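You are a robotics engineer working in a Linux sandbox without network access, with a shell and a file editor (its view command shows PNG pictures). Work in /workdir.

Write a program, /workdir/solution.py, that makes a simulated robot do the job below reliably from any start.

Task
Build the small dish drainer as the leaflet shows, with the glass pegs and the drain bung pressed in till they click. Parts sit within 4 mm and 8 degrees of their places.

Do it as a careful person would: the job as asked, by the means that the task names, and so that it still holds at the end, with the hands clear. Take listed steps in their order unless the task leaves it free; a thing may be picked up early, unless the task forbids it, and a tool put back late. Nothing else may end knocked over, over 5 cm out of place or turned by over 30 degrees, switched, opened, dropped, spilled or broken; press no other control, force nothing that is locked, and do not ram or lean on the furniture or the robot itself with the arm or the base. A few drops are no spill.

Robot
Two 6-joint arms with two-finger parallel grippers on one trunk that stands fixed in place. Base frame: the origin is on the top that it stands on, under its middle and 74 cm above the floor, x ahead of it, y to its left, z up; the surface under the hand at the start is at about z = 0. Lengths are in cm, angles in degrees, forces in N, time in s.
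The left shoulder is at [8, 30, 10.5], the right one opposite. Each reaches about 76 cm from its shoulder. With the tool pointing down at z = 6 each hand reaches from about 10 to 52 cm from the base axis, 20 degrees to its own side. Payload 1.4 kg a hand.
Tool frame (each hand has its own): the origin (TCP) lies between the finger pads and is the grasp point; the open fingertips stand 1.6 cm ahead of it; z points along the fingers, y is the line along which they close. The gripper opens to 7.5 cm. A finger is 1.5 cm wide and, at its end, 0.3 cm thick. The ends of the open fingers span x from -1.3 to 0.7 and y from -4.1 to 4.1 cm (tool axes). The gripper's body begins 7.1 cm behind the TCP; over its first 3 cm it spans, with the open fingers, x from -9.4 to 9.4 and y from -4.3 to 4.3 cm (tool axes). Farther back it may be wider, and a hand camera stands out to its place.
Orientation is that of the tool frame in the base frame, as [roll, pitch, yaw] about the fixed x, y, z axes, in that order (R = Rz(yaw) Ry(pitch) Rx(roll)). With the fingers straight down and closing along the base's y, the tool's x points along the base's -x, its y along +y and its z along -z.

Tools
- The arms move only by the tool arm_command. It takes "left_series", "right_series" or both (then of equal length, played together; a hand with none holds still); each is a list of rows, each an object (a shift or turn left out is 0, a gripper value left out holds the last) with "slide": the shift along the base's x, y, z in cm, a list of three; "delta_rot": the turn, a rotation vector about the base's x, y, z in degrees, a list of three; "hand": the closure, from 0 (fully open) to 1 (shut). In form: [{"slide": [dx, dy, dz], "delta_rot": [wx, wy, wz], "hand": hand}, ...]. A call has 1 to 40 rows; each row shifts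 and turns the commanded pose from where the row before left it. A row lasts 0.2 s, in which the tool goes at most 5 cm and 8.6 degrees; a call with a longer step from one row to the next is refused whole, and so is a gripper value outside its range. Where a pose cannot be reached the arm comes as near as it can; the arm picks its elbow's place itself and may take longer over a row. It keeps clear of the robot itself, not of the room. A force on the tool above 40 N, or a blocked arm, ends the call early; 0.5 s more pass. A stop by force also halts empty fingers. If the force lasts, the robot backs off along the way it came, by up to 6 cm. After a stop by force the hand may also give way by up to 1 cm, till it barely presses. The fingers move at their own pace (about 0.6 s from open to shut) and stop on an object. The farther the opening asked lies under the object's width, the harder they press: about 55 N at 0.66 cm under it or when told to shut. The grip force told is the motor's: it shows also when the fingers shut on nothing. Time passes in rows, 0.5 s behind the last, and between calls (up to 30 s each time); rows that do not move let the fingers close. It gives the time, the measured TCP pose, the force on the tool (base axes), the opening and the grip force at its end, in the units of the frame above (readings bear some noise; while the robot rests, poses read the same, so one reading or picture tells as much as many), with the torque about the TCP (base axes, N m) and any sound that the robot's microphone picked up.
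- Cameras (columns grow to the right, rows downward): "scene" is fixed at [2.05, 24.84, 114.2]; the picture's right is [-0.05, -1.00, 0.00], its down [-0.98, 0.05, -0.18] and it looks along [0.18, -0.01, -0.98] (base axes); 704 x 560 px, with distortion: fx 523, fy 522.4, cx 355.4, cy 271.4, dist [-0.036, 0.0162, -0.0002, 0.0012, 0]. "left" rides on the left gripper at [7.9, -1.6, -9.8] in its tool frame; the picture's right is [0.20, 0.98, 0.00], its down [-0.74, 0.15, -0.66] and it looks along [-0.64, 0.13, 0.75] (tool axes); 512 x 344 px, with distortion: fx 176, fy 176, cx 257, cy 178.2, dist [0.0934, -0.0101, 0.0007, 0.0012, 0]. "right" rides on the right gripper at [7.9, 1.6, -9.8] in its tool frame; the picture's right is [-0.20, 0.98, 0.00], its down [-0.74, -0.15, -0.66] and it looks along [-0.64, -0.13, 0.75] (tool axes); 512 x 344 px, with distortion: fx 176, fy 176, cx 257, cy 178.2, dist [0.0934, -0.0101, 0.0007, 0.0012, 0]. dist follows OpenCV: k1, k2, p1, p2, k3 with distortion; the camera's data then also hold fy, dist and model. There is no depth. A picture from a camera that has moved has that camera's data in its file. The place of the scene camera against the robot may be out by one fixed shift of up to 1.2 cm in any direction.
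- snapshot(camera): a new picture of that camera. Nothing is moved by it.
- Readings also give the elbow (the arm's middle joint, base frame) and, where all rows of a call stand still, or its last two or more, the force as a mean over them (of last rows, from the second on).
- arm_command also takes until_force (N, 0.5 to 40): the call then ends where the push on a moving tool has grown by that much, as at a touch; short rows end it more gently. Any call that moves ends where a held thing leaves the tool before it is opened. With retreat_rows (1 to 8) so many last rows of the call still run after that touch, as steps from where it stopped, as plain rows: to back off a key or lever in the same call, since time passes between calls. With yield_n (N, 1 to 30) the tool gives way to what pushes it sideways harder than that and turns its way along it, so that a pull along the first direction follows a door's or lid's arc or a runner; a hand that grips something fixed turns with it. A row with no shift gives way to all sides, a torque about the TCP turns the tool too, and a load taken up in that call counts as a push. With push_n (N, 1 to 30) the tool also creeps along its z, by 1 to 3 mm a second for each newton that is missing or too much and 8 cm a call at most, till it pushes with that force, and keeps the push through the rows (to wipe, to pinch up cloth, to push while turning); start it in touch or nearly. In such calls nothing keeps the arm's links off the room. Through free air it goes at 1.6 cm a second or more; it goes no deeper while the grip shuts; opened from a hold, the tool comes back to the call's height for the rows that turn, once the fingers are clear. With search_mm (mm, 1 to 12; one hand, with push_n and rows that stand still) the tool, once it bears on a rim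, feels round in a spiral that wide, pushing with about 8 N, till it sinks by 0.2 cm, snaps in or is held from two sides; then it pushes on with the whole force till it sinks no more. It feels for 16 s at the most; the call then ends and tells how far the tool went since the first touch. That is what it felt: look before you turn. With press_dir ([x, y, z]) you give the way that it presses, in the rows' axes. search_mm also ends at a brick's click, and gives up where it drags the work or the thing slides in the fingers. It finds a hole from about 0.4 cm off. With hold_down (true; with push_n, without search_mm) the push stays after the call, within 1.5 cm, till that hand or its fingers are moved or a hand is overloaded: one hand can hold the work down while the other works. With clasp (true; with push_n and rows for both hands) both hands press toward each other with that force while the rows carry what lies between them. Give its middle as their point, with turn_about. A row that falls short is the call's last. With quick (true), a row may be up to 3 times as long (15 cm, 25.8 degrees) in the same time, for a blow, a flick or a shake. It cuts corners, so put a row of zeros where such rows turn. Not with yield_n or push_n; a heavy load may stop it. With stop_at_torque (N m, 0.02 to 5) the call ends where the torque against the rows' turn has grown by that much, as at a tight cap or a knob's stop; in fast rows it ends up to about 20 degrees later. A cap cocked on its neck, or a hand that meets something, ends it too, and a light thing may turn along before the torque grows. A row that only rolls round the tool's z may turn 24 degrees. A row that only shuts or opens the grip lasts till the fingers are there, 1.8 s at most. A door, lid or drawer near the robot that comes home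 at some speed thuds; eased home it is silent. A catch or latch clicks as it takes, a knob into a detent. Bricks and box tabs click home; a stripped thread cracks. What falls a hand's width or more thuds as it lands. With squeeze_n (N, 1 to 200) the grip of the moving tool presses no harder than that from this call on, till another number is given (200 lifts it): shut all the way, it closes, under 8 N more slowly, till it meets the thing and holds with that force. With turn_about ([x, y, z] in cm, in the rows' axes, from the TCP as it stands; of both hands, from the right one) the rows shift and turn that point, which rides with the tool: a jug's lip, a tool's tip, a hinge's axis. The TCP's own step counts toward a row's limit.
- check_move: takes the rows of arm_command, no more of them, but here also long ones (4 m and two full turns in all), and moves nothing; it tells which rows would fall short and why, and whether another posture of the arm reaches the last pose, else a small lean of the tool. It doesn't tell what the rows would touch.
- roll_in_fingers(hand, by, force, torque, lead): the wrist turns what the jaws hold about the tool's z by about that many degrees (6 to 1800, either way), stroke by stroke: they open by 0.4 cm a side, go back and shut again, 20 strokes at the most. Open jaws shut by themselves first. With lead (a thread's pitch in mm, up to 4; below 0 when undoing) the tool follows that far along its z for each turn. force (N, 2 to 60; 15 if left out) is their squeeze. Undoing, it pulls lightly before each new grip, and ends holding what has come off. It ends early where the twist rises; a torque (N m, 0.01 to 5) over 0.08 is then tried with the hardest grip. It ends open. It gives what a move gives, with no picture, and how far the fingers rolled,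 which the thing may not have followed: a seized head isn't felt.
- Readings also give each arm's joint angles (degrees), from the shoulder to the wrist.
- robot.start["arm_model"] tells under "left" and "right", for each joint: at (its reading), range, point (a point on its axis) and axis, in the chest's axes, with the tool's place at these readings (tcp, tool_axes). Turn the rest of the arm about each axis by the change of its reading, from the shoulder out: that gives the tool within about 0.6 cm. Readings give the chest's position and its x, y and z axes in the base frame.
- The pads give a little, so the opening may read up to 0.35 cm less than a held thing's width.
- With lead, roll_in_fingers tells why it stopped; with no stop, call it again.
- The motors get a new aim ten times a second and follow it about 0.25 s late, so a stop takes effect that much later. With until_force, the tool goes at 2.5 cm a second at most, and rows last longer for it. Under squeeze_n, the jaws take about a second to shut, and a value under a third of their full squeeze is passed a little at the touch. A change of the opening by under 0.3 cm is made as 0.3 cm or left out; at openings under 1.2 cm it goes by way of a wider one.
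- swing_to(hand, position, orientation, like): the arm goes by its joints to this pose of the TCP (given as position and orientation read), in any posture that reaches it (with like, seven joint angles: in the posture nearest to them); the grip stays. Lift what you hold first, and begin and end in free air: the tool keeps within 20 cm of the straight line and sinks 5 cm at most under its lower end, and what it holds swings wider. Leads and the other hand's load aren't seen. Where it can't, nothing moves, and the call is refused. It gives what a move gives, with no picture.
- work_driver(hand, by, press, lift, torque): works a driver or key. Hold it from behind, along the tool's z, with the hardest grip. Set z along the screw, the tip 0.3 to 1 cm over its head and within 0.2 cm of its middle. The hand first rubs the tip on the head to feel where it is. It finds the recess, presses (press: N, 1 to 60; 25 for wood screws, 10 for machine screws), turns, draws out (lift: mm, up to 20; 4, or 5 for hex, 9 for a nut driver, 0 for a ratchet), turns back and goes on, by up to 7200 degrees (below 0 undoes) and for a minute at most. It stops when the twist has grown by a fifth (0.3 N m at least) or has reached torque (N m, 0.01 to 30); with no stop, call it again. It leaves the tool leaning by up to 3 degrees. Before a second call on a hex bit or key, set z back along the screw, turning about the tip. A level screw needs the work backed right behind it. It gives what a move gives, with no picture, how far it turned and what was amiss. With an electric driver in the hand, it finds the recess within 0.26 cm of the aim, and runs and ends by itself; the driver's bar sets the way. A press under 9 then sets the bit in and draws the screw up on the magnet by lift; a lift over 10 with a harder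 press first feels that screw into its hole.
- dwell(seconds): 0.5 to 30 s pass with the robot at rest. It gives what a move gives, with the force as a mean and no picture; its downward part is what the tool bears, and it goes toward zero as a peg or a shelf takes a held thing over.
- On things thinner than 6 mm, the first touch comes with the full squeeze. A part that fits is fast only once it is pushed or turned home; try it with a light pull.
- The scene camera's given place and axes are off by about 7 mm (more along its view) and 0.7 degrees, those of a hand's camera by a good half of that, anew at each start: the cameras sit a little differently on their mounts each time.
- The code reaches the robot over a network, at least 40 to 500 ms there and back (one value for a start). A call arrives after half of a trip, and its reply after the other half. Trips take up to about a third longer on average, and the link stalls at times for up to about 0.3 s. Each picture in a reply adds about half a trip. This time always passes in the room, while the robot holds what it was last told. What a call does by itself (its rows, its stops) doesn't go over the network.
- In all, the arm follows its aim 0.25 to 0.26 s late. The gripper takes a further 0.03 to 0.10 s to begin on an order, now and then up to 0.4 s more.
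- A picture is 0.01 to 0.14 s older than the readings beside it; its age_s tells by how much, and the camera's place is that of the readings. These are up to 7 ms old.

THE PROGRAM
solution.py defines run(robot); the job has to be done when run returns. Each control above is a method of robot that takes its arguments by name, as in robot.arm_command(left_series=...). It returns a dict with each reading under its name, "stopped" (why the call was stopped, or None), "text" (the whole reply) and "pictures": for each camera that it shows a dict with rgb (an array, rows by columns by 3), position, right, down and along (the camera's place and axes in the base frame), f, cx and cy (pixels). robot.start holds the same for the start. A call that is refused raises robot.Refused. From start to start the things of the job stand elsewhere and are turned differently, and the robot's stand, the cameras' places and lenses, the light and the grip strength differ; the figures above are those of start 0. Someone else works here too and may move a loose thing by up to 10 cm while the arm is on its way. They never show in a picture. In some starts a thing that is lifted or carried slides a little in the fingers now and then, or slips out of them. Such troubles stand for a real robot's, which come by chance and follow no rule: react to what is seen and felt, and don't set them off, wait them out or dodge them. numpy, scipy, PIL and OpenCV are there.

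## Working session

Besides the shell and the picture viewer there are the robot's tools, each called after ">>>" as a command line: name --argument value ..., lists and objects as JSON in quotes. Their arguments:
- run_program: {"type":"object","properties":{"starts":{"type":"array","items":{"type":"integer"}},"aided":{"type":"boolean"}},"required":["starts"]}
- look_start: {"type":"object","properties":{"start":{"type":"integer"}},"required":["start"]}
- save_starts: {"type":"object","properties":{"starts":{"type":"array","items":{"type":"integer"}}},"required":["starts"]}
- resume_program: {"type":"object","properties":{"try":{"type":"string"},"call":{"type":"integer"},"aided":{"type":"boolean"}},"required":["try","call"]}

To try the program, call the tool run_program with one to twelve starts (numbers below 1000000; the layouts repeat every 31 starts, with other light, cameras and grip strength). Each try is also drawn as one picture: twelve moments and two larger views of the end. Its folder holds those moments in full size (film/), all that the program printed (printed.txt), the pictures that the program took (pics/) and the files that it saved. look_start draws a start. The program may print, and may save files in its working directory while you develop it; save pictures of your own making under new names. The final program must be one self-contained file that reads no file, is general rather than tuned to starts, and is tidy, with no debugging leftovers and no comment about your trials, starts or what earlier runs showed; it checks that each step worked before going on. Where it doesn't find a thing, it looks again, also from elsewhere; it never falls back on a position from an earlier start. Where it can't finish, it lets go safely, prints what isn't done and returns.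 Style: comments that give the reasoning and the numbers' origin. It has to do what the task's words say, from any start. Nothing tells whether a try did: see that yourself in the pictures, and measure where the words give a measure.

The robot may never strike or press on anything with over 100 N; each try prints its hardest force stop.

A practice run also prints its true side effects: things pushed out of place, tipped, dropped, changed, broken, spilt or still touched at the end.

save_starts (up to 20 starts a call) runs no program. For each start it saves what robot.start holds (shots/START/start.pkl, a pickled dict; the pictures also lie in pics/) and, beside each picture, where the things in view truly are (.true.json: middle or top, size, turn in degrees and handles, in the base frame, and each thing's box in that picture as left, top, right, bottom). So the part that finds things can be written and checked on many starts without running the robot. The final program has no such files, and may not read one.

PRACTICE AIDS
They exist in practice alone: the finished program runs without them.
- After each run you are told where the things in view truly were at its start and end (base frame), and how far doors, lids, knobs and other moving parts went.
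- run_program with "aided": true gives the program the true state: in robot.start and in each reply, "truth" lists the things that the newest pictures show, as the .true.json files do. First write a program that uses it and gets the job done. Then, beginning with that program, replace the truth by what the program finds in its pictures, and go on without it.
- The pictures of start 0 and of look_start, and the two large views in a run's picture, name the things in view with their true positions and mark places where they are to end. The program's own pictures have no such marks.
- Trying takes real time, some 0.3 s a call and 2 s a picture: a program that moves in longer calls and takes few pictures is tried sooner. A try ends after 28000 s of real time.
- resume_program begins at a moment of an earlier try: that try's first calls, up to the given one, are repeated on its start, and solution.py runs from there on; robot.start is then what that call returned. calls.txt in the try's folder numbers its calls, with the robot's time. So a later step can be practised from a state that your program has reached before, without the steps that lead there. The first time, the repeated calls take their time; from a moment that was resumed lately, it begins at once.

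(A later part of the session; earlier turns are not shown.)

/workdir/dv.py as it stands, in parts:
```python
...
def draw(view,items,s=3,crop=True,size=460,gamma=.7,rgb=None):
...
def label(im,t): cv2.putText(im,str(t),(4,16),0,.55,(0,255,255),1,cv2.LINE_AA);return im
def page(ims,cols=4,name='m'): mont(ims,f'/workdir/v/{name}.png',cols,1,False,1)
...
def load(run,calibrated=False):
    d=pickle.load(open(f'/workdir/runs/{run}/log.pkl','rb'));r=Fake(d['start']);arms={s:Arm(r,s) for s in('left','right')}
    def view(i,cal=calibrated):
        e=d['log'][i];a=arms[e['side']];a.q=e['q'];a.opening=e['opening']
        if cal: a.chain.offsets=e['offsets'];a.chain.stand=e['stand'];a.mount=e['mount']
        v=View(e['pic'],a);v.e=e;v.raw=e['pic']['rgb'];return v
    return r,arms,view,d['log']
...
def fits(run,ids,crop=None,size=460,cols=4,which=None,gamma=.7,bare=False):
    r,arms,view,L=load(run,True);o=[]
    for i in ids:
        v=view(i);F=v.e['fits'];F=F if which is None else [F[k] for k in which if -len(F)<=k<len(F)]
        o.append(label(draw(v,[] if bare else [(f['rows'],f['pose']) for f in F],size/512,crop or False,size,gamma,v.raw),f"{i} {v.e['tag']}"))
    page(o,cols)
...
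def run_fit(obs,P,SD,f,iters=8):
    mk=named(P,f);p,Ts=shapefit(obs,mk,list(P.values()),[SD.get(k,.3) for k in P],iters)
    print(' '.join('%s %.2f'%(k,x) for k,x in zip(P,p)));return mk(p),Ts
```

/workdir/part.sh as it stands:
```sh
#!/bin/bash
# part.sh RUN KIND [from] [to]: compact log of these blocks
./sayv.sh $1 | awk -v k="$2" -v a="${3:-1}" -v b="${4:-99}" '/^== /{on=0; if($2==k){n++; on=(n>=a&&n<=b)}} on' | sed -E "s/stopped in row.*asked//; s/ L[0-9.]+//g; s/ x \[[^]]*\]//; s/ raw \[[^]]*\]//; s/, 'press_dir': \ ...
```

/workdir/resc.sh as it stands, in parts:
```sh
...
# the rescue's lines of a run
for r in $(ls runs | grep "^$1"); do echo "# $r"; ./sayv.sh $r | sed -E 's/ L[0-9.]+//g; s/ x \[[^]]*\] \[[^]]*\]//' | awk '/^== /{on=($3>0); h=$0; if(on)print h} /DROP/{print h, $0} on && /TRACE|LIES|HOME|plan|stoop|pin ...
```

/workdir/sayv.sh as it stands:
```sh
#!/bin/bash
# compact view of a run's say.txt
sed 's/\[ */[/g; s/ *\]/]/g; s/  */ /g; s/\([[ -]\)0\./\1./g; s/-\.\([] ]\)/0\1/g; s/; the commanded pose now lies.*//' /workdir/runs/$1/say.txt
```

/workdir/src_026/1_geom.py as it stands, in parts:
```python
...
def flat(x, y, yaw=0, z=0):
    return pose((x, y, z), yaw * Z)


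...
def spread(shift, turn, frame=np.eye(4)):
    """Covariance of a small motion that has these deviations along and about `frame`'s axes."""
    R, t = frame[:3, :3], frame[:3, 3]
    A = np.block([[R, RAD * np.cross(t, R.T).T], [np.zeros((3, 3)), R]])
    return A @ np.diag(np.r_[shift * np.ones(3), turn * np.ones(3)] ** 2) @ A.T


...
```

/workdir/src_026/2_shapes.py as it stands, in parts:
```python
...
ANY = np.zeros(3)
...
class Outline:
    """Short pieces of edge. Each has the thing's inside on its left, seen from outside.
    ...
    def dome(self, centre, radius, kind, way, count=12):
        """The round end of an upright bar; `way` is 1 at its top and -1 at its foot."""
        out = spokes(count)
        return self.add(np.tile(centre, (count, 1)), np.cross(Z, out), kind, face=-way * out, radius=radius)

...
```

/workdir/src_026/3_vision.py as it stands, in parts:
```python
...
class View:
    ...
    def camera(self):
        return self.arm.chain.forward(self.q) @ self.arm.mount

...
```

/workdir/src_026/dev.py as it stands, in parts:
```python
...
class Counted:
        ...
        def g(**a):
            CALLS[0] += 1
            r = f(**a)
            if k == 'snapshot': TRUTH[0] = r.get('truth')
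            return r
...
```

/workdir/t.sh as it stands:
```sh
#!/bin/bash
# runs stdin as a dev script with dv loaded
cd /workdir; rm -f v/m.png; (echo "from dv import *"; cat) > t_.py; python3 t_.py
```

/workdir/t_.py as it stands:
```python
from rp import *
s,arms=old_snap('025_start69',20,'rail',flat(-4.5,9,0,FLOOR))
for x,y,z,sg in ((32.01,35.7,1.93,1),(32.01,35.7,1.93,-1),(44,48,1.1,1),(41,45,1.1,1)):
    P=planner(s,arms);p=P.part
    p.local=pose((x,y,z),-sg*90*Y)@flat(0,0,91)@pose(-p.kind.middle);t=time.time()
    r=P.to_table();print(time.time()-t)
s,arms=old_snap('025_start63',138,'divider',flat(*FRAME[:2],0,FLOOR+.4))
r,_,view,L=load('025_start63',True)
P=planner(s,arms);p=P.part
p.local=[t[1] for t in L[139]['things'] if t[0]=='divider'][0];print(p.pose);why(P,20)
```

```bash
cd /workdir; ls runs | grep ^026; ./sayv.sh 026_start107 | sed -E 's/ L[0-9.]+//g; s/ x \[[^]]*\] \[[^]]*\]//' | awk '/TROUBLE/{n++} n>=1' | grep -v "^ >.*until_force': 4} *$" | sed -E "s/stopped in row.*asked//; s/, 'press_dir': \[0, 0, -1\]//" | head -60 | cut -c1-260
```

```text
026_start102
026_start104
026_start107
026_start108
026_start110
026_start111
026_start112
026_start116
026_start117
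026_start118
026_start97
026_start98
TROUBLE the hoop slipped out of the fingers
== hoop 1 229
 SEARCH hoop
 TRACE v53 [25.77 64.34 15.96] 100/0.72 [15.1 64.6 1.3] [-.53 -.85 .04] 100/0.72 [15.1 64.6 1.4] [-.53 -.85 .04] 72/0.74 [15.1 64.9 1.4] [-.81 .51 -.29]
 TRACE v60 [15.14 64.64 1.32] 168/0.76 [15.1 64.7 1.4] [-.53 -.85 .] 145/0.78 [15.1 64.6 1.7] [-.53 -.85 .03] 143/0.78 [15.1 64.7 1.5] [-.53 -.85 .01]
 LIES [15.1 64.69 1.39] [-.53 -.85 .] sink -1.00
 plan 9.2 left grip 4.1 axis [.47 -.3 -.83] to [2. 69.7 .26] [. -1. .] [.27 . -.96]
 stoop [-.23 .01 .07 -.28 -.48 .62] [-.13 .07 -.19] [.3 .8 -.6]

 pinched .72 46 raw [.38 .26 -.01 2.77 .36 -3.06] shut .46 [.38 0 -.01 1.82 .24 .49] axis [.47 -.3 -.83]
 inhand v68 .68 87 [-.15 .12 .13 6.25 1.96 1.52] .46
 >275 t548 l p [.34 60.76 1.84] z [.23 -.14 -.96] F [-.5 .3 1.5] op .46 {'until_force': 4}  
 SET [.12 -.25 -.05 -.29 -.46 -.07] [-.5 -.5 4.7]
NOTE not home
== hoop 2 279
 SEARCH hoop
 TRACE v69 [2. 65. .26] 291/0.87 [2.1 65.2 0] [0 -1. 0] 239/0.88 [2. 65.4 -.6] [-.02 -1. -.01] 239/0.88 [2. 65.4 -.6] [-.02 -1. -.01]
 LIES [2.11 65.21 .38] [0 -1. 0] sink -.40
 plan 2.4 left grip 2.3 axis [. .64 -.77] to [31.2 36.63 .8] [. . 1.] [-.08 .76 -.64]
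 stoop [.24 .01 .21 .25 -.18 .04] [-.01 -.05 -.32] [-.1 1.1 .9]

 pinched .71 78 raw [-.06 -.05 -.13 -.93 -.5 -1.49] shut .46 [-.06 . -.13 .17 -.51 -.14] axis [.01 .64 -.76]
 inhand v77 .79 77 [-.05 -.01 -.13 -.48 .09 -.73] .46
 v78 base .99 283 [-.32 -.3 . -.12 .27 -.3] site .98 171 [.01 -.01 . -.01 . .01]
 v79 base .99 300 [-.11 .1 .17 -.14 .37 .08] site 1.00 159 [.01 . .01 -.01 .01 .02] held .84 .82 77 [0 -.02 -.03 -.11 .1 -.16] [.02 -.04 -.07 -.18 .01 -.11] off [.03 -.32 4.38 -1.01 -.8 -1.16]
 v80 base .98 284 [-.03 -.01 .19 -.13 .31 -.21] site 1.00 156 [.02 . .01 -.01 .01 .01] held .84 .84 77 [0 -.02 -.02 -.16 .1 -.16] [.01 -.04 -.06 -.23 .02 -.1] off [-.05 -.18 3.22 -.18 .26 .14]
 >316 t631 l p [35.85 35.83 9.77] z [-.09 .78 -.62] F [-.7 .5 -1.] op .46 {'until_force': 4}  
 PECK [. .] [-.16 .05 2.03 -.73 -.33 .04] [-.7 .5 -1.] .46
 >320 t641 l p [35.74 35.27 9.76] z [-.08 .78 -.62] F [-1.3 1. -.6] op .46 {'until_force': 4}  
 NOTE feel .34 [.08 .07 1.94 -1.54 -.45 -.48] [-1.9 .7 3.]
 >326 t654 l p [35.88 35.82 9.63] z [-.08 .78 -.62] F [-1.8 .6 -.3] op .46 {'until_force': 4}  
 PECK [. .] [-.19 .13 1.51 -.86 -.02 -.35] [-1.8 .6 -.3] .46
 v81 base .99 271 [-.13 -.03 .21 -.08 .37 .02] site .99 144 [.01 . .01 -.01 . .03] held .57 .83 75 [-.05 .11 -.05 .18 .15 .32] [.02 .55 .32 4.47 .18 .01] SLID off [-.17 .66 2.82 4.75 .57 .06]
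 >332 t666 l p [35.8 35.69 9.64] z [-.08 .83 -.55] F [-1.4 .2 -1.] op .46 {'until_force': 4}  
 PECK [.06 -.04] [-.03 -.03 1.99 -.88 -.48 -.59] [-1.4 .2 -1.] .46
 >336 t676 l p [35.99 35.35 9.42] z [-.07 .83 -.55] F [1.5 .2 -.2] op .46 {'until_force': 4}  
 NOTE feel -.04 [-.19 -.1 1.53 -2.47 -.76 -1.64] [1.6 -.3 3.]
 >341 t687 l p [35.74 35.85 9.65] z [-.09 .82 -.56] F [-1.8 .7 .1] op .46 {'until_force': 4}  
 PECK [.06 -.04] [-.09 -.07 1.96 -.39 -.27 .06] [-1.8 .7 .1] .46
 >345 t697 l p [35.92 35.21 9.64] z [-.09 .82 -.56] F [-2.2 .5 -.4] op .46 {'until_force': 4}  
 NOTE feel .27 [-.01 .35 1.88 -.99 -.48 -.39] [-1.6 .9 4.1]
 v82 base .96 260 [-.15 .03 .21 -.03 .4 .02] site .96 152 [.01 . . 0 . .02] held .58 .79 76 [-.03 -.08 .03 .14 -.03 -.04] [-.02 .61 .24 3.88 .37 .77] SLID off [.03 1.31 1.92 4.11 .5 .94]
 >351 t708 l p [35.82 35.92 9.56] z [-.08 .86 -.5] F [-1.4 1.7 .1] op .46 {'until_force': 4}  
 PECK [.06 -.04] [-.04 .01 1.85 -.31 .16 -.04] [-1.4 1.7 .1] .46
 >356 t719 l p [35.89 35.92 9.56] z [-.08 .86 -.5] F [.2 -1.1 -1.2] op .46 {'until_force': 4}  
 PECK [.11 -.04] [-.12 . 1.96 -.86 -.49 -.31] [.2 -1.1 -1.2] .46
 >360 t729 l p [35.88 35.4 9.45] z [-.08 .86 -.5] F [1.8 -1.1 -1.] op .46 {'until_force': 4}  
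 NOTE feel .08 [.02 .29 1.7 -1.19 -.31 -.46] [.5 -.9 3.8]
 v83 base .97 262 [-.15 .02 .2 -.05 .42 -.05] site .97 147 [.01 . . 0 0 .03] held .42 .62 .64 76 [-.02 .05 .03 .42 -.04 .34] [-.07 .24 .17 2.17 .14 .23] off [.09 .68 1.84 .46 .29 .94]
 >366 t740 l p [35.95 35.83 9.55] z [-.07 .87 -.49] F [.7 -.8 -.6] op .46 {'until_force': 4}  
 PECK [.11 -.04] [-.05 -.01 2.04 -.85 -.52 -.27] [.7 -.8 -.6] .46
 >370 t751 l p [36.03 35.49 9.18] z [-.06 .88 -.48] F [-1.1 1.5 .5] op .46 {'until_force': 4}  
 NOTE feel -.03 [-.05 -.06 1.52 -2.43 -1.04 -1.39] [1.2 -.3 2.8]
 >375 t762 l p [35.93 35.87 9.52] z [-.07 .87 -.49] F [-.8 1. -.1] op .46 {'until_force': 4}  
 PECK [.11 -.04] [-.02 . 1.95 -.37 -.24 -.1] [-.8 1. -.1] .46
 v84 base .98 264 [-.15 0 .21 .04 .44 .] site .97 137 [.01 0 . 0 0 .01] held .36 .49 .74 76 [-.02 . -.02 .01 -.02 -.13] [-.08 .92 .02 7.67 .27 .27] SLID off [-.13 .23 2.02 3.32 .4 -1.2]
 >380 t771 l p [35.86 35.62 9.45] z [-.08 .9 -.43] F [-.9 -.2 -.2] op .46 {'until_force': 4}  
 PECK [.17 -.04] [-.03 -.02 1.69 -1.06 -.68 -.64] [-.9 -.2 -.2] .46
 >385 t783 l p [35.8 35.69 9.45] z [-.08 .9 -.44] F [.6 -.5 -.5] op .46 {'until_force': 4}  
 PECK [.24 -.04] [-.07 -.06 1.68 -.86 -.66 -.54] [.6 -.5 -.5] .46
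```

```bash
cd /workdir; for r in $(ls runs | grep "^025"); do echo "# $r"; ./sayv.sh $r | sed -E 's/ L[0-9.]+//g; s/ x \[[^]]*\] \[[^]]*\]//' | awk '/^== /{on=($2=="hoop" && $3>0); h=$0; if(on)print h} on && /plan|inhand|PECK|placed|NOTE f|TROUBLE|DOWN/' | sed -E 's/ ?>[0-9]+ t[0-9]+.*asked//' | cut -c1-150 | head -30; done; cat ex10.py
```

```text
# 025_start63
== hoop 1 130
 plan 12.9 left grip 3.6 axis [.31 .02 -.95] to [4.35 62.07 .26] [-.5 -.87 .] [-.33 .27 -.9]
TROUBLE the hoop was not between the fingers, which shut to .0 cm
== hoop 2 212
TROUBLE neither arm can take the hoop as it lies
# 025_start69

SHORT = True
DROP = dict(rail=.5, hoop=.6, cup=.6, divider=.8, peg=.5, bung=.8)
class Ex(Job):
    def insert(self, part, seat):
        rng, arm, how = self.rng, self.arm, HANDLING[part.kind]
        if part in self.tested or rng.random() > DROP[part.kind.name]:
            self.tested.append(part)
            return super().insert(part, seat)
        self.tested.append(part)
        stage = rng.choice(3, p=(.35, .45, .2))
        self.lift(rng.uniform(.3, 2.5))
        goal = shifted(self.tray.pose @ seat, (how.entry + rng.uniform(.5, 2.5)) * Z) @ inv(part.local)
        if stage:
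            path = arm.route(arm.chain.solve(goal, pivot=self.pivot)[0], OVER_ALL, self.pivot)
            arm.follow(path if stage == 2 else path[:int(len(path) * rng.uniform(.1, .8)) + 1])
        say(' DROP', part.kind.name, stage, part.pose[:3, 3], 'c%d' % CALLS[0])
        arm.load = None
        arm.grip(self.grip.width + 1); arm.send([{}] * 3)
        raise Fallen(part, 'was dropped')
    def build(self):
        self.rng = rng = np.random.default_rng(int(self.arm.robot.start['pictures']['left']['rgb'].sum()))
        self.tested = []
        if SHORT: self.hoops = self.hoops[-3:]; self.pegs = self.pegs[:2]
        super().build()
Job = Ex
```

```bash
cd /workdir; ./t.sh <<'E'
r,arms,view,L=load('026_start107',True)
for i in range(76,86):
    e=L[i]; t=e['truth']
    th=t['things'] if isinstance(t,dict) else t
    hs=[h for h in th if 'hoop' in h['name'] or 'loop' in h['name']]
    if i==76: print([h['name'] for h in th], th[0])
    print(i,e['tag'],[(h['centre'],h.get('size'),h.get('turn')) for h in hs if h['centre'][2]>5.7 or h['centre'][2]<3])
fits('026_start107',[77,79,80,81,82,83,84,85],crop=None,size=800,cols=2)
E
```

```text
['drainer base', 'drainer rail', 'drainer rail', 'plate hoop', 'plate hoop', 'plate hoop', 'plate hoop', 'plate hoop', 'plate hoop', 'plate hoop', 'cutlery cup', 'cup divider', 'glass peg', 'glass peg', 'glass peg', 'glass peg'] {'name': 'drainer base', 'centre': [27.3, 31.4, 1.2], 'size': [40.0, 24.0, 2.3], 'yaw': -87.0, 'tilt': 0, 'foot_top_z': [0.0, 2.3]}
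76 shut hoop [([3.1, 65.0, 0.3], [0.6, 9.8, 9.4], None)]
77 held hoop [([2.9, 65.3, 14.2], [0.6, 9.8, 9.4], None)]
78 over hoop [([30.8, 39.3, 18.3], [0.6, 9.8, 9.4], None)]
79 align hoop [([31.6, 36.5, 9.8], [0.6, 9.8, 9.4], None)]
80 align hoop [([31.6, 36.4, 8.6], [0.6, 9.8, 9.4], None)]
81 align hoop [([31.7, 36.0, 8.2], [0.6, 9.8, 9.4], None)]
82 align hoop [([31.6, 35.3, 7.4], [0.6, 9.8, 9.4], None)]
83 align hoop [([31.6, 35.6, 7.3], [0.6, 9.8, 9.4], None)]
84 align hoop [([31.7, 36.0, 7.8], [0.6, 9.8, 9.4], None)]
85 align hoop [([31.5, 35.2, 7.5], [0.6, 9.8, 9.4], None)]
```

View /workdir/v/m.png

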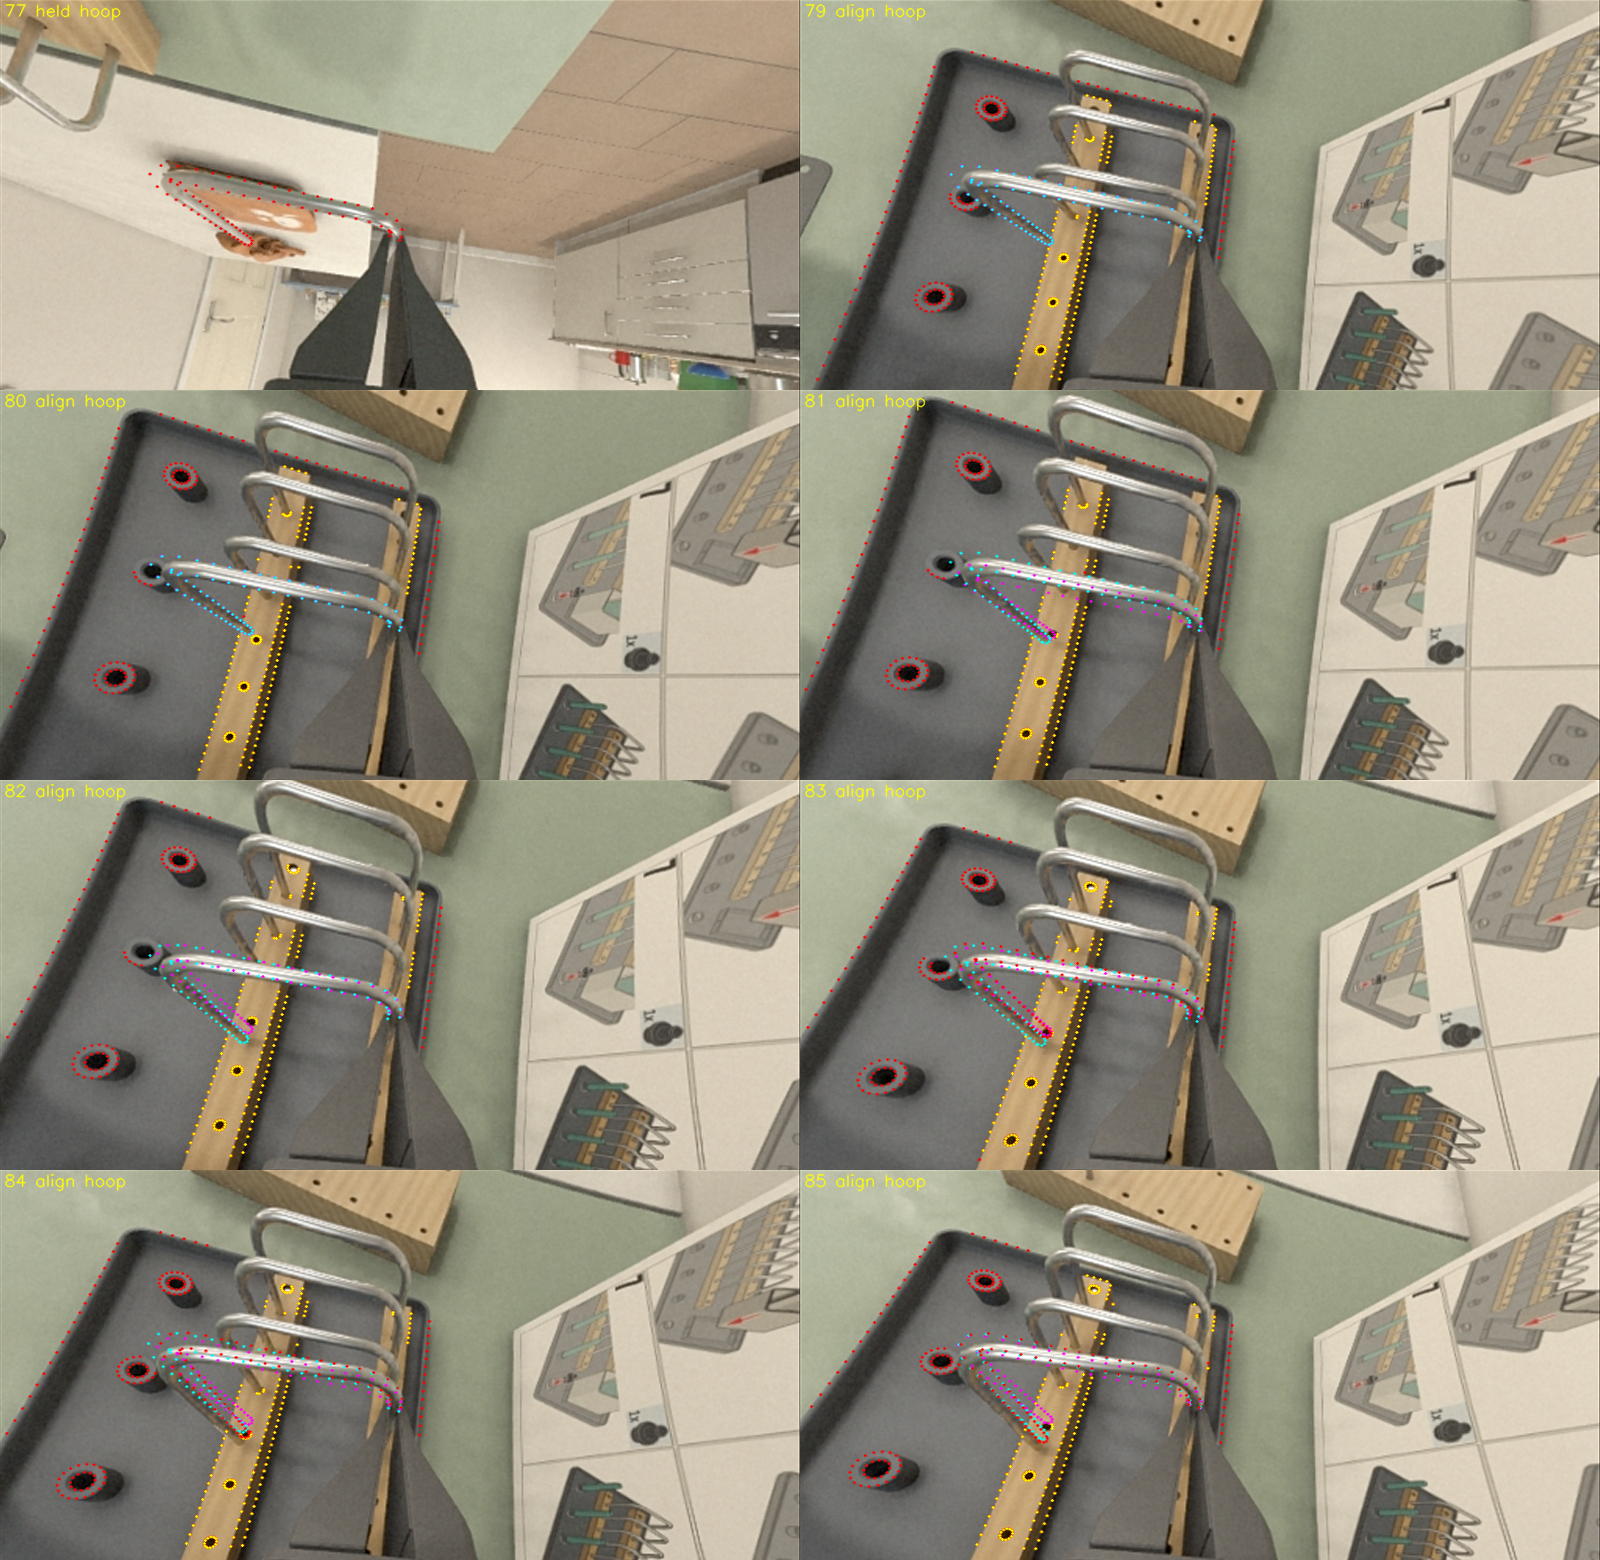

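```bash
cd /workdir; ./t.sh <<'E'
r,arms,view,L=load('026_start107',True)
obs=[]
for i in range(69,77):
    v=view(i);F=v.e['fits']
    f=max(F,key=lambda f:f['count']*(f['share']-.45))
    print(i,len(F),f['share'],f['count'],(v.camera@f['pose'])[:3,3],(v.camera@f['pose'])[:3,2])
    T=flat(0,0)
    obs.append((v,f['pose'],spread((.3,.3,.3),(1,1,1)),None))
def mk(g):
    e=Outline();angle=np.linspace(0,np.pi/2,7)
    half=np.c_[np.r_[g.leg,g.leg-g.R+g.R*np.cos(angle)],np.zeros(8),np.r_[0,g.bar-g.R+g.R*np.sin(angle)]]
    path=np.vstack([half,half[::-1]*(-1,1,1)])
    for k,(a,b) in enumerate(zip(path,path[1:])):
        n=14 if k in(0,7,14) else 1
        seg(e,a,b,n,ANY,radius=g.w);seg(e,b,a,n,ANY,radius=g.w)
    for x in(-g.leg,g.leg): e.dome((x,0,g.w),g.w,ANY,-1,8)
    return e.rows
rows,Ts=run_fit(obs,dict(leg=4.5,R=1.5,bar=9.1,w=.26),dict(leg=.001,R=.6,bar=.3,w=.05),mk)
page([label(draw(o[0],[(rows,T)],size=450,rgb=o[0].raw),i) for i,(o,T) in enumerate(zip(obs,Ts))])
E
```

```text
69 40 0.9259259259259259 108 [ 2.24 70.31 -0.53] [-0.02 -1.   -0.01]
70 40 0.9444444444444444 36 [ 2.2  69.93 -0.17] [ 0.01 -1.    0.  ]
71 40 0.8611111111111112 108 [ 1.87 70.02 -0.44] [-0.02 -1.   -0.01]
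72 40 0.9719626168224299 107 [ 1.93 69.8  -0.45] [-0.01 -1.   -0.01]
73 40 0.9722222222222222 108 [ 2.01 70.04  0.1 ] [ 0.   -1.   -0.01]
74 40 0.8037383177570093 107 [ 2.29 70.01 -0.19] [-0.01 -1.   -0.01]
75 40 0.9150943396226415 106 [ 2.4  69.8  -0.56] [-0.02 -1.   -0.  ]
76 2 0.7051282051282052 78 [ 2.   69.95  0.09] [ 0.03 -1.   -0.01]
p [4.5   2.001 9.107 0.193] 
sd [0.001 0.038 0.037 0.004]
share [0.97 0.89 0.96 0.97 1.   0.97 0.99 0.82]
leg 4.50 R 2.00 bar 9.11 w 0.19
```

View /workdir/v/m.png

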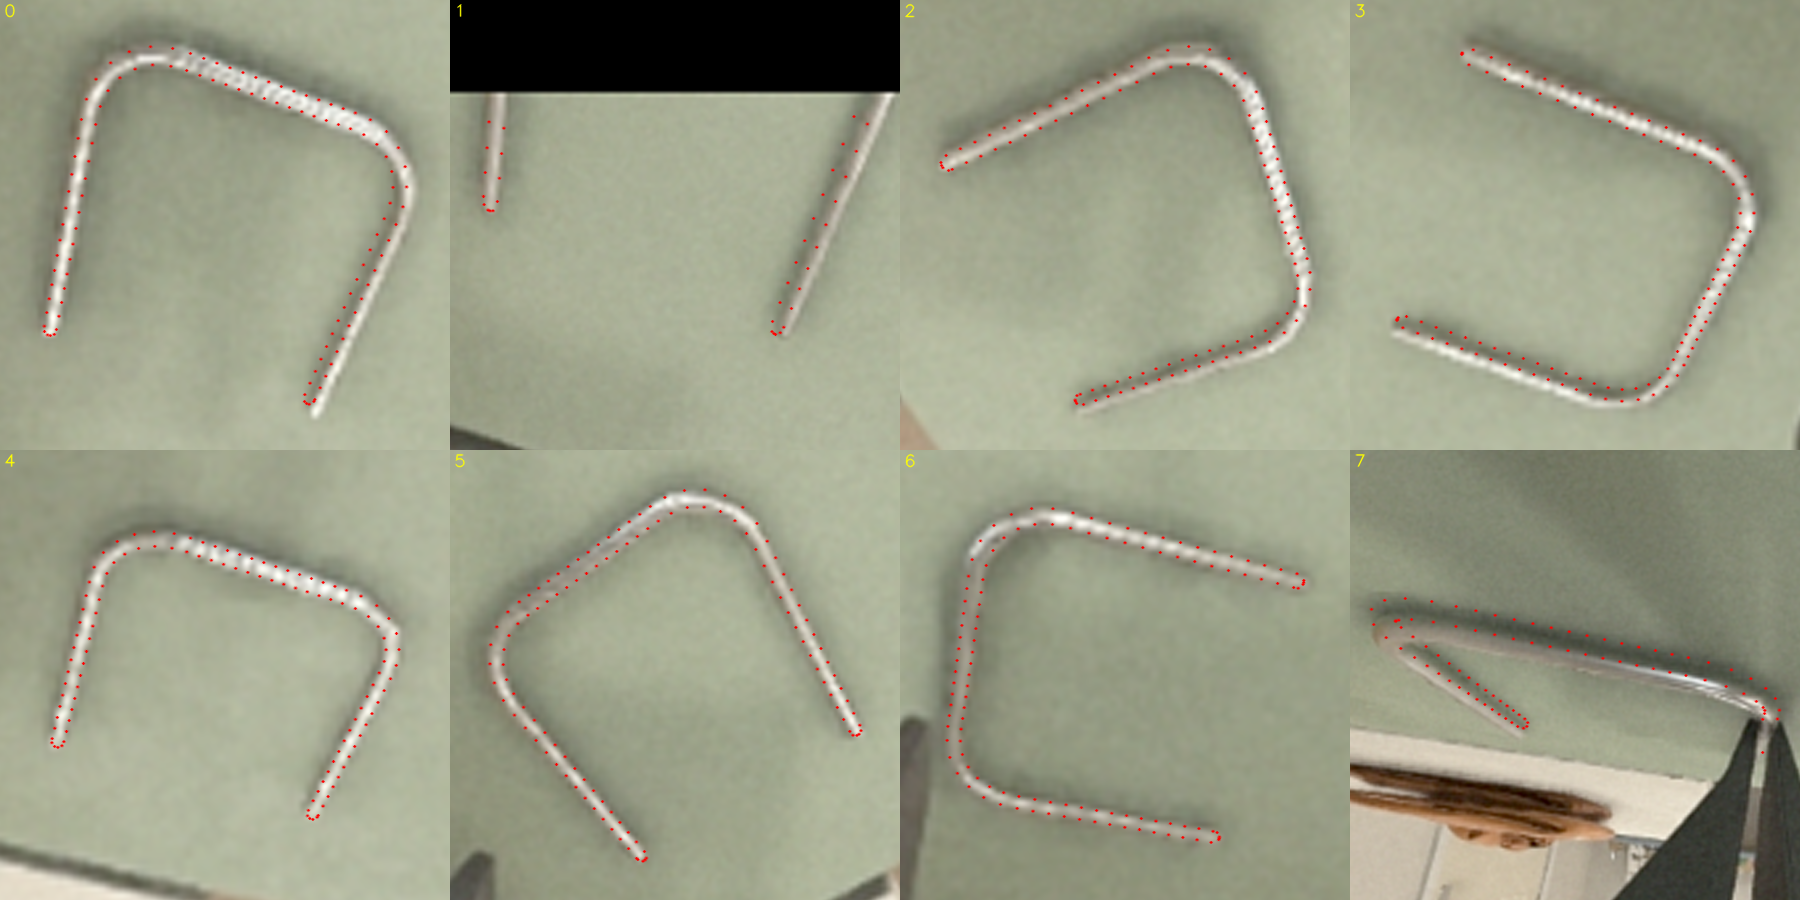

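```bash
cd /workdir; ./t.sh <<'E'
obs=[]
for run in ('026_start107','026_start97','026_start102'):
  r,arms,view,L=load(run,True)
  ids=[i for i,e in enumerate(L) if e['tag'].startswith('placed hoop')][:7]
  for i in ids[::2]:
    v=view(i);F=v.e['fits'];f=F[-1]
    if f['share']>.6: obs.append((v,f['guess'],spread((.03,.05,.03),(.7,.1,.1)),None))
print(len(obs))
def mk(g):
    e=Outline();angle=np.linspace(0,np.pi/2,7)
    half=np.c_[np.r_[g.leg,g.leg-g.R+g.R*np.cos(angle)],np.zeros(8),np.r_[2,g.bar-g.R+g.R*np.sin(angle)]]
    path=np.vstack([half,half[::-1]*(-1,1,1)])
    for k,(a,b) in enumerate(zip(path,path[1:])):
        n=14 if k in(0,7,14) else 2
        seg(e,a,b,n,ANY,radius=g.w);seg(e,b,a,n,ANY,radius=g.w)
    return e.rows
rows,Ts=run_fit(obs,dict(leg=4.5,R=1.8,bar=9.1,w=.26),dict(leg=.2,R=.6,bar=.3,w=.05),mk)
page([label(draw(o[0],[(rows,T)],size=450,rgb=o[0].raw),i) for i,(o,T) in enumerate(zip(obs[:8],Ts))])
E
```

```text
10
p [4.53  1.973 8.961 0.236] 
sd [0.007 0.031 0.025 0.002]
share [0.86 0.94 0.85 0.92 0.58 0.83 0.86 0.86 0.91 0.93]
leg 4.53 R 1.97 bar 8.96 w 0.24
```

View /workdir/v/m.png

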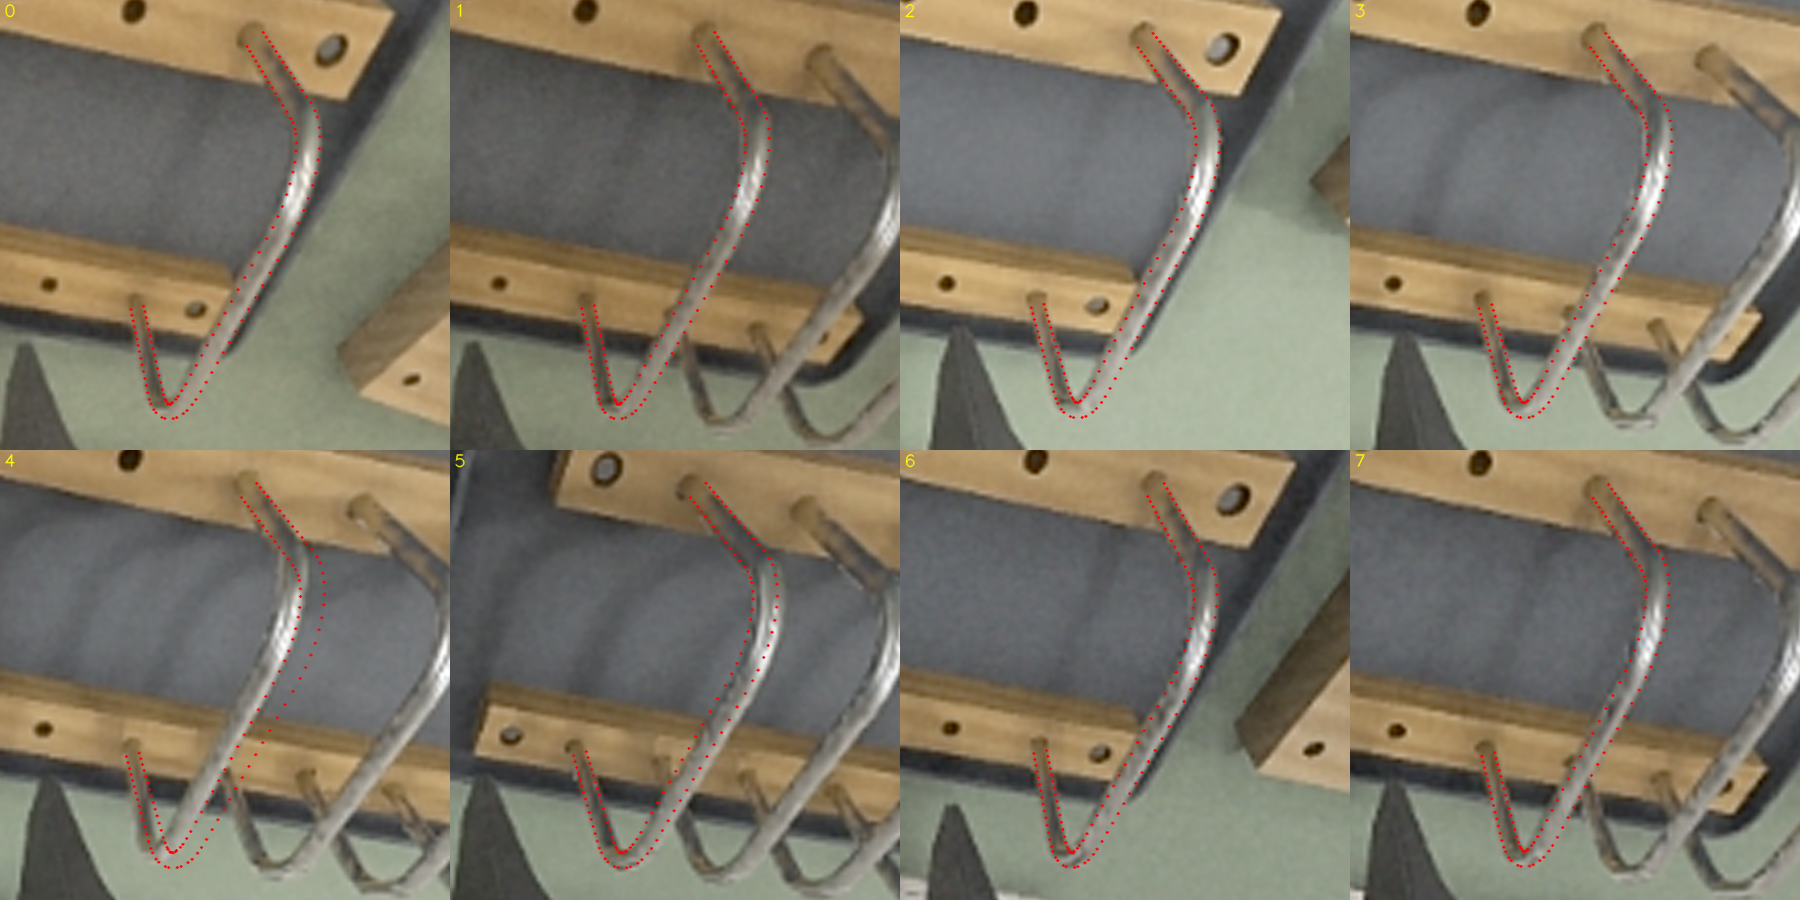

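```bash
cd /workdir; ./sayv.sh 026_start108 | grep -n "^==" | head -12 | tr '\n' ' '; W=210 ./part.sh 026_start108 hoop 2 4 | grep -v "^ >" | head -64
```

```text
3:== rail 0 22 13:== rail 0 50 23:== hoop 0 79 33:== hoop 0 106 98:== hoop 1 239 147:== hoop 0 337 157:== hoop 0 362 167:== hoop 0 388 181:== hoop 0 424 193:== hoop 0 454 205:== cup 0 485 215:== divider 0 512 == hoop 0 106
 v32 hoop stand .90 472 [.03 -.19 -.13 -.48 -.16 .08] v33 hoop stand .87 466 [.15 -.25 -.12 -.56 -.21 .01]
 v34 hoop stand .85 306 [.12 -.22 -.01 -.62 -.27 .03] shut .5 [-.11 . -.04 . -.12 .] axis [. .01 -1.] [-62.26 23.16 85.52 71.22 88.44 18.87]
 v35 base 1.00 720 [-.03 .1 -.09 -.07 .01 -.12] site .99 515 [-.01 -.02 .02 .01 -.01 -.01]
 v36 base .98 643 [.05 -.09 -.08 -.03 -.04 .05] site .98 473 [-.01 -.01 .02 .01 . .] off [-.08 .17 4.26 .09 .08 -1.09]
 v37 base .98 639 [-.12 -.05 -.11 0 .06 .1] site .99 471 [-.01 -.01 .01 .01 . .01] off [.18 .48 3.49 .82 -.63 .8]
 PECK [. .] [-1.09 -.04 3.47 -2.52 .37 -.16] [.6 -.3 9.2] .51
 NOTE feel 1.86 [.03 .45 3.46 -.44 .52 .1] [.3 -.5 10.1]
 PECK [. .] [.01 -.07 1.66 .01 . -.01] [.7 .1 3.4] .5
 v38 base .98 640 [.01 -.05 -.03 -.05 .01 -.05] site .99 477 [0 -.01 .01 . .01 .01] off [-.08 -.23 2.57 -.29 .41 .13]
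 PECK [0 .06] [.03 .1 1.61 -.05 .08 .07] [-1.3 -1.3 -.7] .5
 PECK [-.05 .] [-.13 .04 1.59 -.15 .15 -.23] [-1.9 -1.8 -1.] .5
 NOTE feel -.06 [-.04 .63 1.54 -.18 .49 -.12] [1.1 -.4 9.3]
 v39 base .98 643 [.07 -.01 -.05 -.1 -.03 -.15] site .99 476 [0 -.01 .01 .01 .01 .01] off [-.16 .49 2.44 -.37 .65 -.1]
 PECK [.05 -.01] [.1 -.07 1.62 .11 -.08 -.11] [. .9 .8] .5
 PECK [-.05 .01] [-.03 -.04 1.64 .11 .12 .19] [-1.4 -2.4 -.8] .5
 v40 base .98 637 [-.03 -.07 -.05 -.08 -.02 .08] site .99 470 [0 -.01 .01 . . .01] off [-.14 .02 2.65 -.09 .32 -.13]
 PECK [.11 .07] [.09 -.04 1.61 .03 -.19 .17] [-1.8 -1.9 -.6] .5
 PECK [-.04 .17] [0 .18 1.62 -.18 .09 -.03] [-.3 -.1 3.6] .5
 v41 base .99 641 [-.02 -.05 -.05 -.07 -.04 .05] site .99 480 [-.01 -.01 .02 .01 .01 .02] off [-.35 -.18 2.78 -.38 .48 .04]
 PECK [-.13 -.09] [.05 -.22 1.61 .23 -.4 .13] [-1.3 -2.3 -.9] .5
 PECK [-.22 -.02] [-.15 -.09 1.63 -.09 .06 -.27] [1.8 1.4 2.7] .5
 NOTE feel -.09 [.11 .54 1.56 -.01 .01 -.07] [.5 -.1 10.]
 v42 base .98 645 [.12 .01 -.05 -.09 -.06 -.13] site .99 472 [-.01 -.01 .01 .01 . .02] off [-.1 .4 2.38 -.17 .3 -.12]
 PECK [.1 .15] [.11 .09 1.6 .18 .03 .18] [-1.7 -1.8 -.2] .5
 PECK [-.17 .18] [-.07 .07 1.64 .38 .11 -.02] [-.5 -1.6 .1] .5
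 v43 base .99 642 [-.03 -.06 -.03 -.02 -.03 .03] site .99 480 [-.01 -.01 .01 . .01 .02] off [-.39 -.13 2.7 -.05 .45 -.29]
 PECK [.17 .08] [.22 .2 1.66 -.01 .45 .] [1.2 . 3.] .5
 PECK [.18 -.02] [.2 -.09 1.58 -.09 -.06 .01] [-1.8 -.7 .2] .5
 v44 base .98 635 [-.01 -.02 -.01 -.03 -.03 .04] site .99 469 [-.01 -.01 .02 . .01 .02] off [-.1 .14 2.62 -.37 .35 -.09]
 PECK [-.13 -.17] [-.17 -.24 1.6 .12 .22 -.02] [-2.2 -1.1 .] .5
 PECK [-.22 .2] [-.23 .11 1.58 .02 -.15 .18] [-1.1 -3. -.1] .5
 NOTE feel -.06 [.07 .6 1.56 -.32 .37 -.02] [2.6 .6 10.7]
 v45 base .98 646 [. -.02 -.04 -.07 -.03 .08] site .99 476 [-.01 -.01 .01 .01 . .02] off [-.11 .51 2.47 -.37 .55 -.02]
 PECK [-.13 .3] [-.07 .2 1.62 .13 -.4 .11] [-2.9 -1.1 -1.9] .5
 PECK [.21 .11] [.36 .1 1.64 . .1 -.19] [1.4 .6 2.4] .5
 v46 base .98 639 [-.01 -.03 -.05 -.08 -.01 -.04] site .99 471 [0 -.01 .01 . .01 .01] off [-.26 .22 2.7 -.13 .49 -.04]
 PECK [-.34 .01] [-.26 -.05 1.65 -.17 .26 -.11] [1. .2 1.7] .5
 PECK [-.11 -.14] [.08 -.18 1.64 .25 -.21 -.32] [.1 -.7 2.6] .5

TROUBLE the hoop did not go into its seat
== hoop 1 239
 v47 base .99 719 [. .13 -.09 .01 -.03 .08] site .99 517 [-.01 -.02 .02 .01 -.01 -.01]
 v48 base .99 665 [.09 -.04 -.05 .06 -.1 -.02] site .99 489 [-.01 -.01 .02 .01 . .01] off [.11 -.06 4.31 -.72 1. -.72]
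 v49 base .99 644 [.02 -.02 -.04 .13 -.07 -.02] site .99 476 [-.01 -.01 .01 . . .01] off [-.14 -.01 3.09 -.21 -.38 .76]
 PECK [. .] [.11 -.07 1.61 .16 .09 .01] [-2.3 -1.5 -.6] .5
 PECK [-.07 .02] [-.07 -.05 1.62 -.03 -.11 .22] [-1.1 -1.2 .] .5
 v50 base .98 638 [-.01 -.05 . -.02 . -.03] site .99 473 [0 -.01 .01 .01 .01 .01] off [-.15 -.1 2.59 -.23 .4 .09]
 PECK [-.02 .07] [.02 -.08 1.56 .16 -.26 .02] [-1.3 -1.8 -.2] .5
 PECK [-.03 .15] [-.03 .08 1.58 .04 .13 -.18] [-1.3 -2.3 -.2] .5
 NOTE feel -.14 [.09 .58 1.49 -.18 .26 .13] [.8 -.4 10.3]
 v51 base .98 641 [.03 -.02 -.04 -.08 -.03 -.04] site .99 475 [-.01 -.01 .01 .01 . .01] off [-.21 .43 2.45 -.33 .54 .09]
 PECK [.06 .15] [.17 .02 1.59 .11 . -.15] [-1.4 -2.3 -.9] .5
 PECK [-.01 .17] [.13 .1 1.63 .22 -.19 -.15] [2.7 .7 3.5] .5
 v52 base .98 640 [.02 -.01 -.02 0 -.01 -.05] site .99 474 [-.01 -.01 .01 . .01 .01] off [-.25 -.03 2.54 -.07 .1 -.04]
 PECK [-.19 .12] [-.18 .01 1.59 .04 .01 -.01] [-1.5 -1.3 .1] .5
 PECK [-.06 .25] [.12 .2 1.59 .13 -.17 -.12] [-.3 -1.3 .4] .5
 v53 base .99 638 [-.03 -.04 -.03 .02 -.03 .04] site .99 477 [-.01 -.01 .01 . . .01] off [-.34 -.07 2.62 -.07 .25 -.24]
 PECK [-.09 .12] [-.07 .04 1.61 .02 -.1 .22] [-2.3 -1.3 -.8] .5
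 PECK [-.11 -.12] [-.03 -.05 1.6 .12 .08 -.28] [2.3 1.5 2.5] .5
 NOTE feel -.03 [-.12 .54 1.57 -.22 .52 .13] [-.5 -.6 7.9]
 v54 base .98 642 [.01 -.02 -.04 -.09 -.03 -.04] site .99 477 [-.01 -.01 .01 .01 .01 .02] off [-.24 .45 2.39 -.32 .8 .1]
 PECK [-.12 -.16] [-.06 -.22 1.59 .13 -.21 -.04] [-2.7 -1. -.3] .5
 PECK [-.15 .24] [-.06 .07 1.63 .02 . .06] [1.3 1.3 3.5] .5
```

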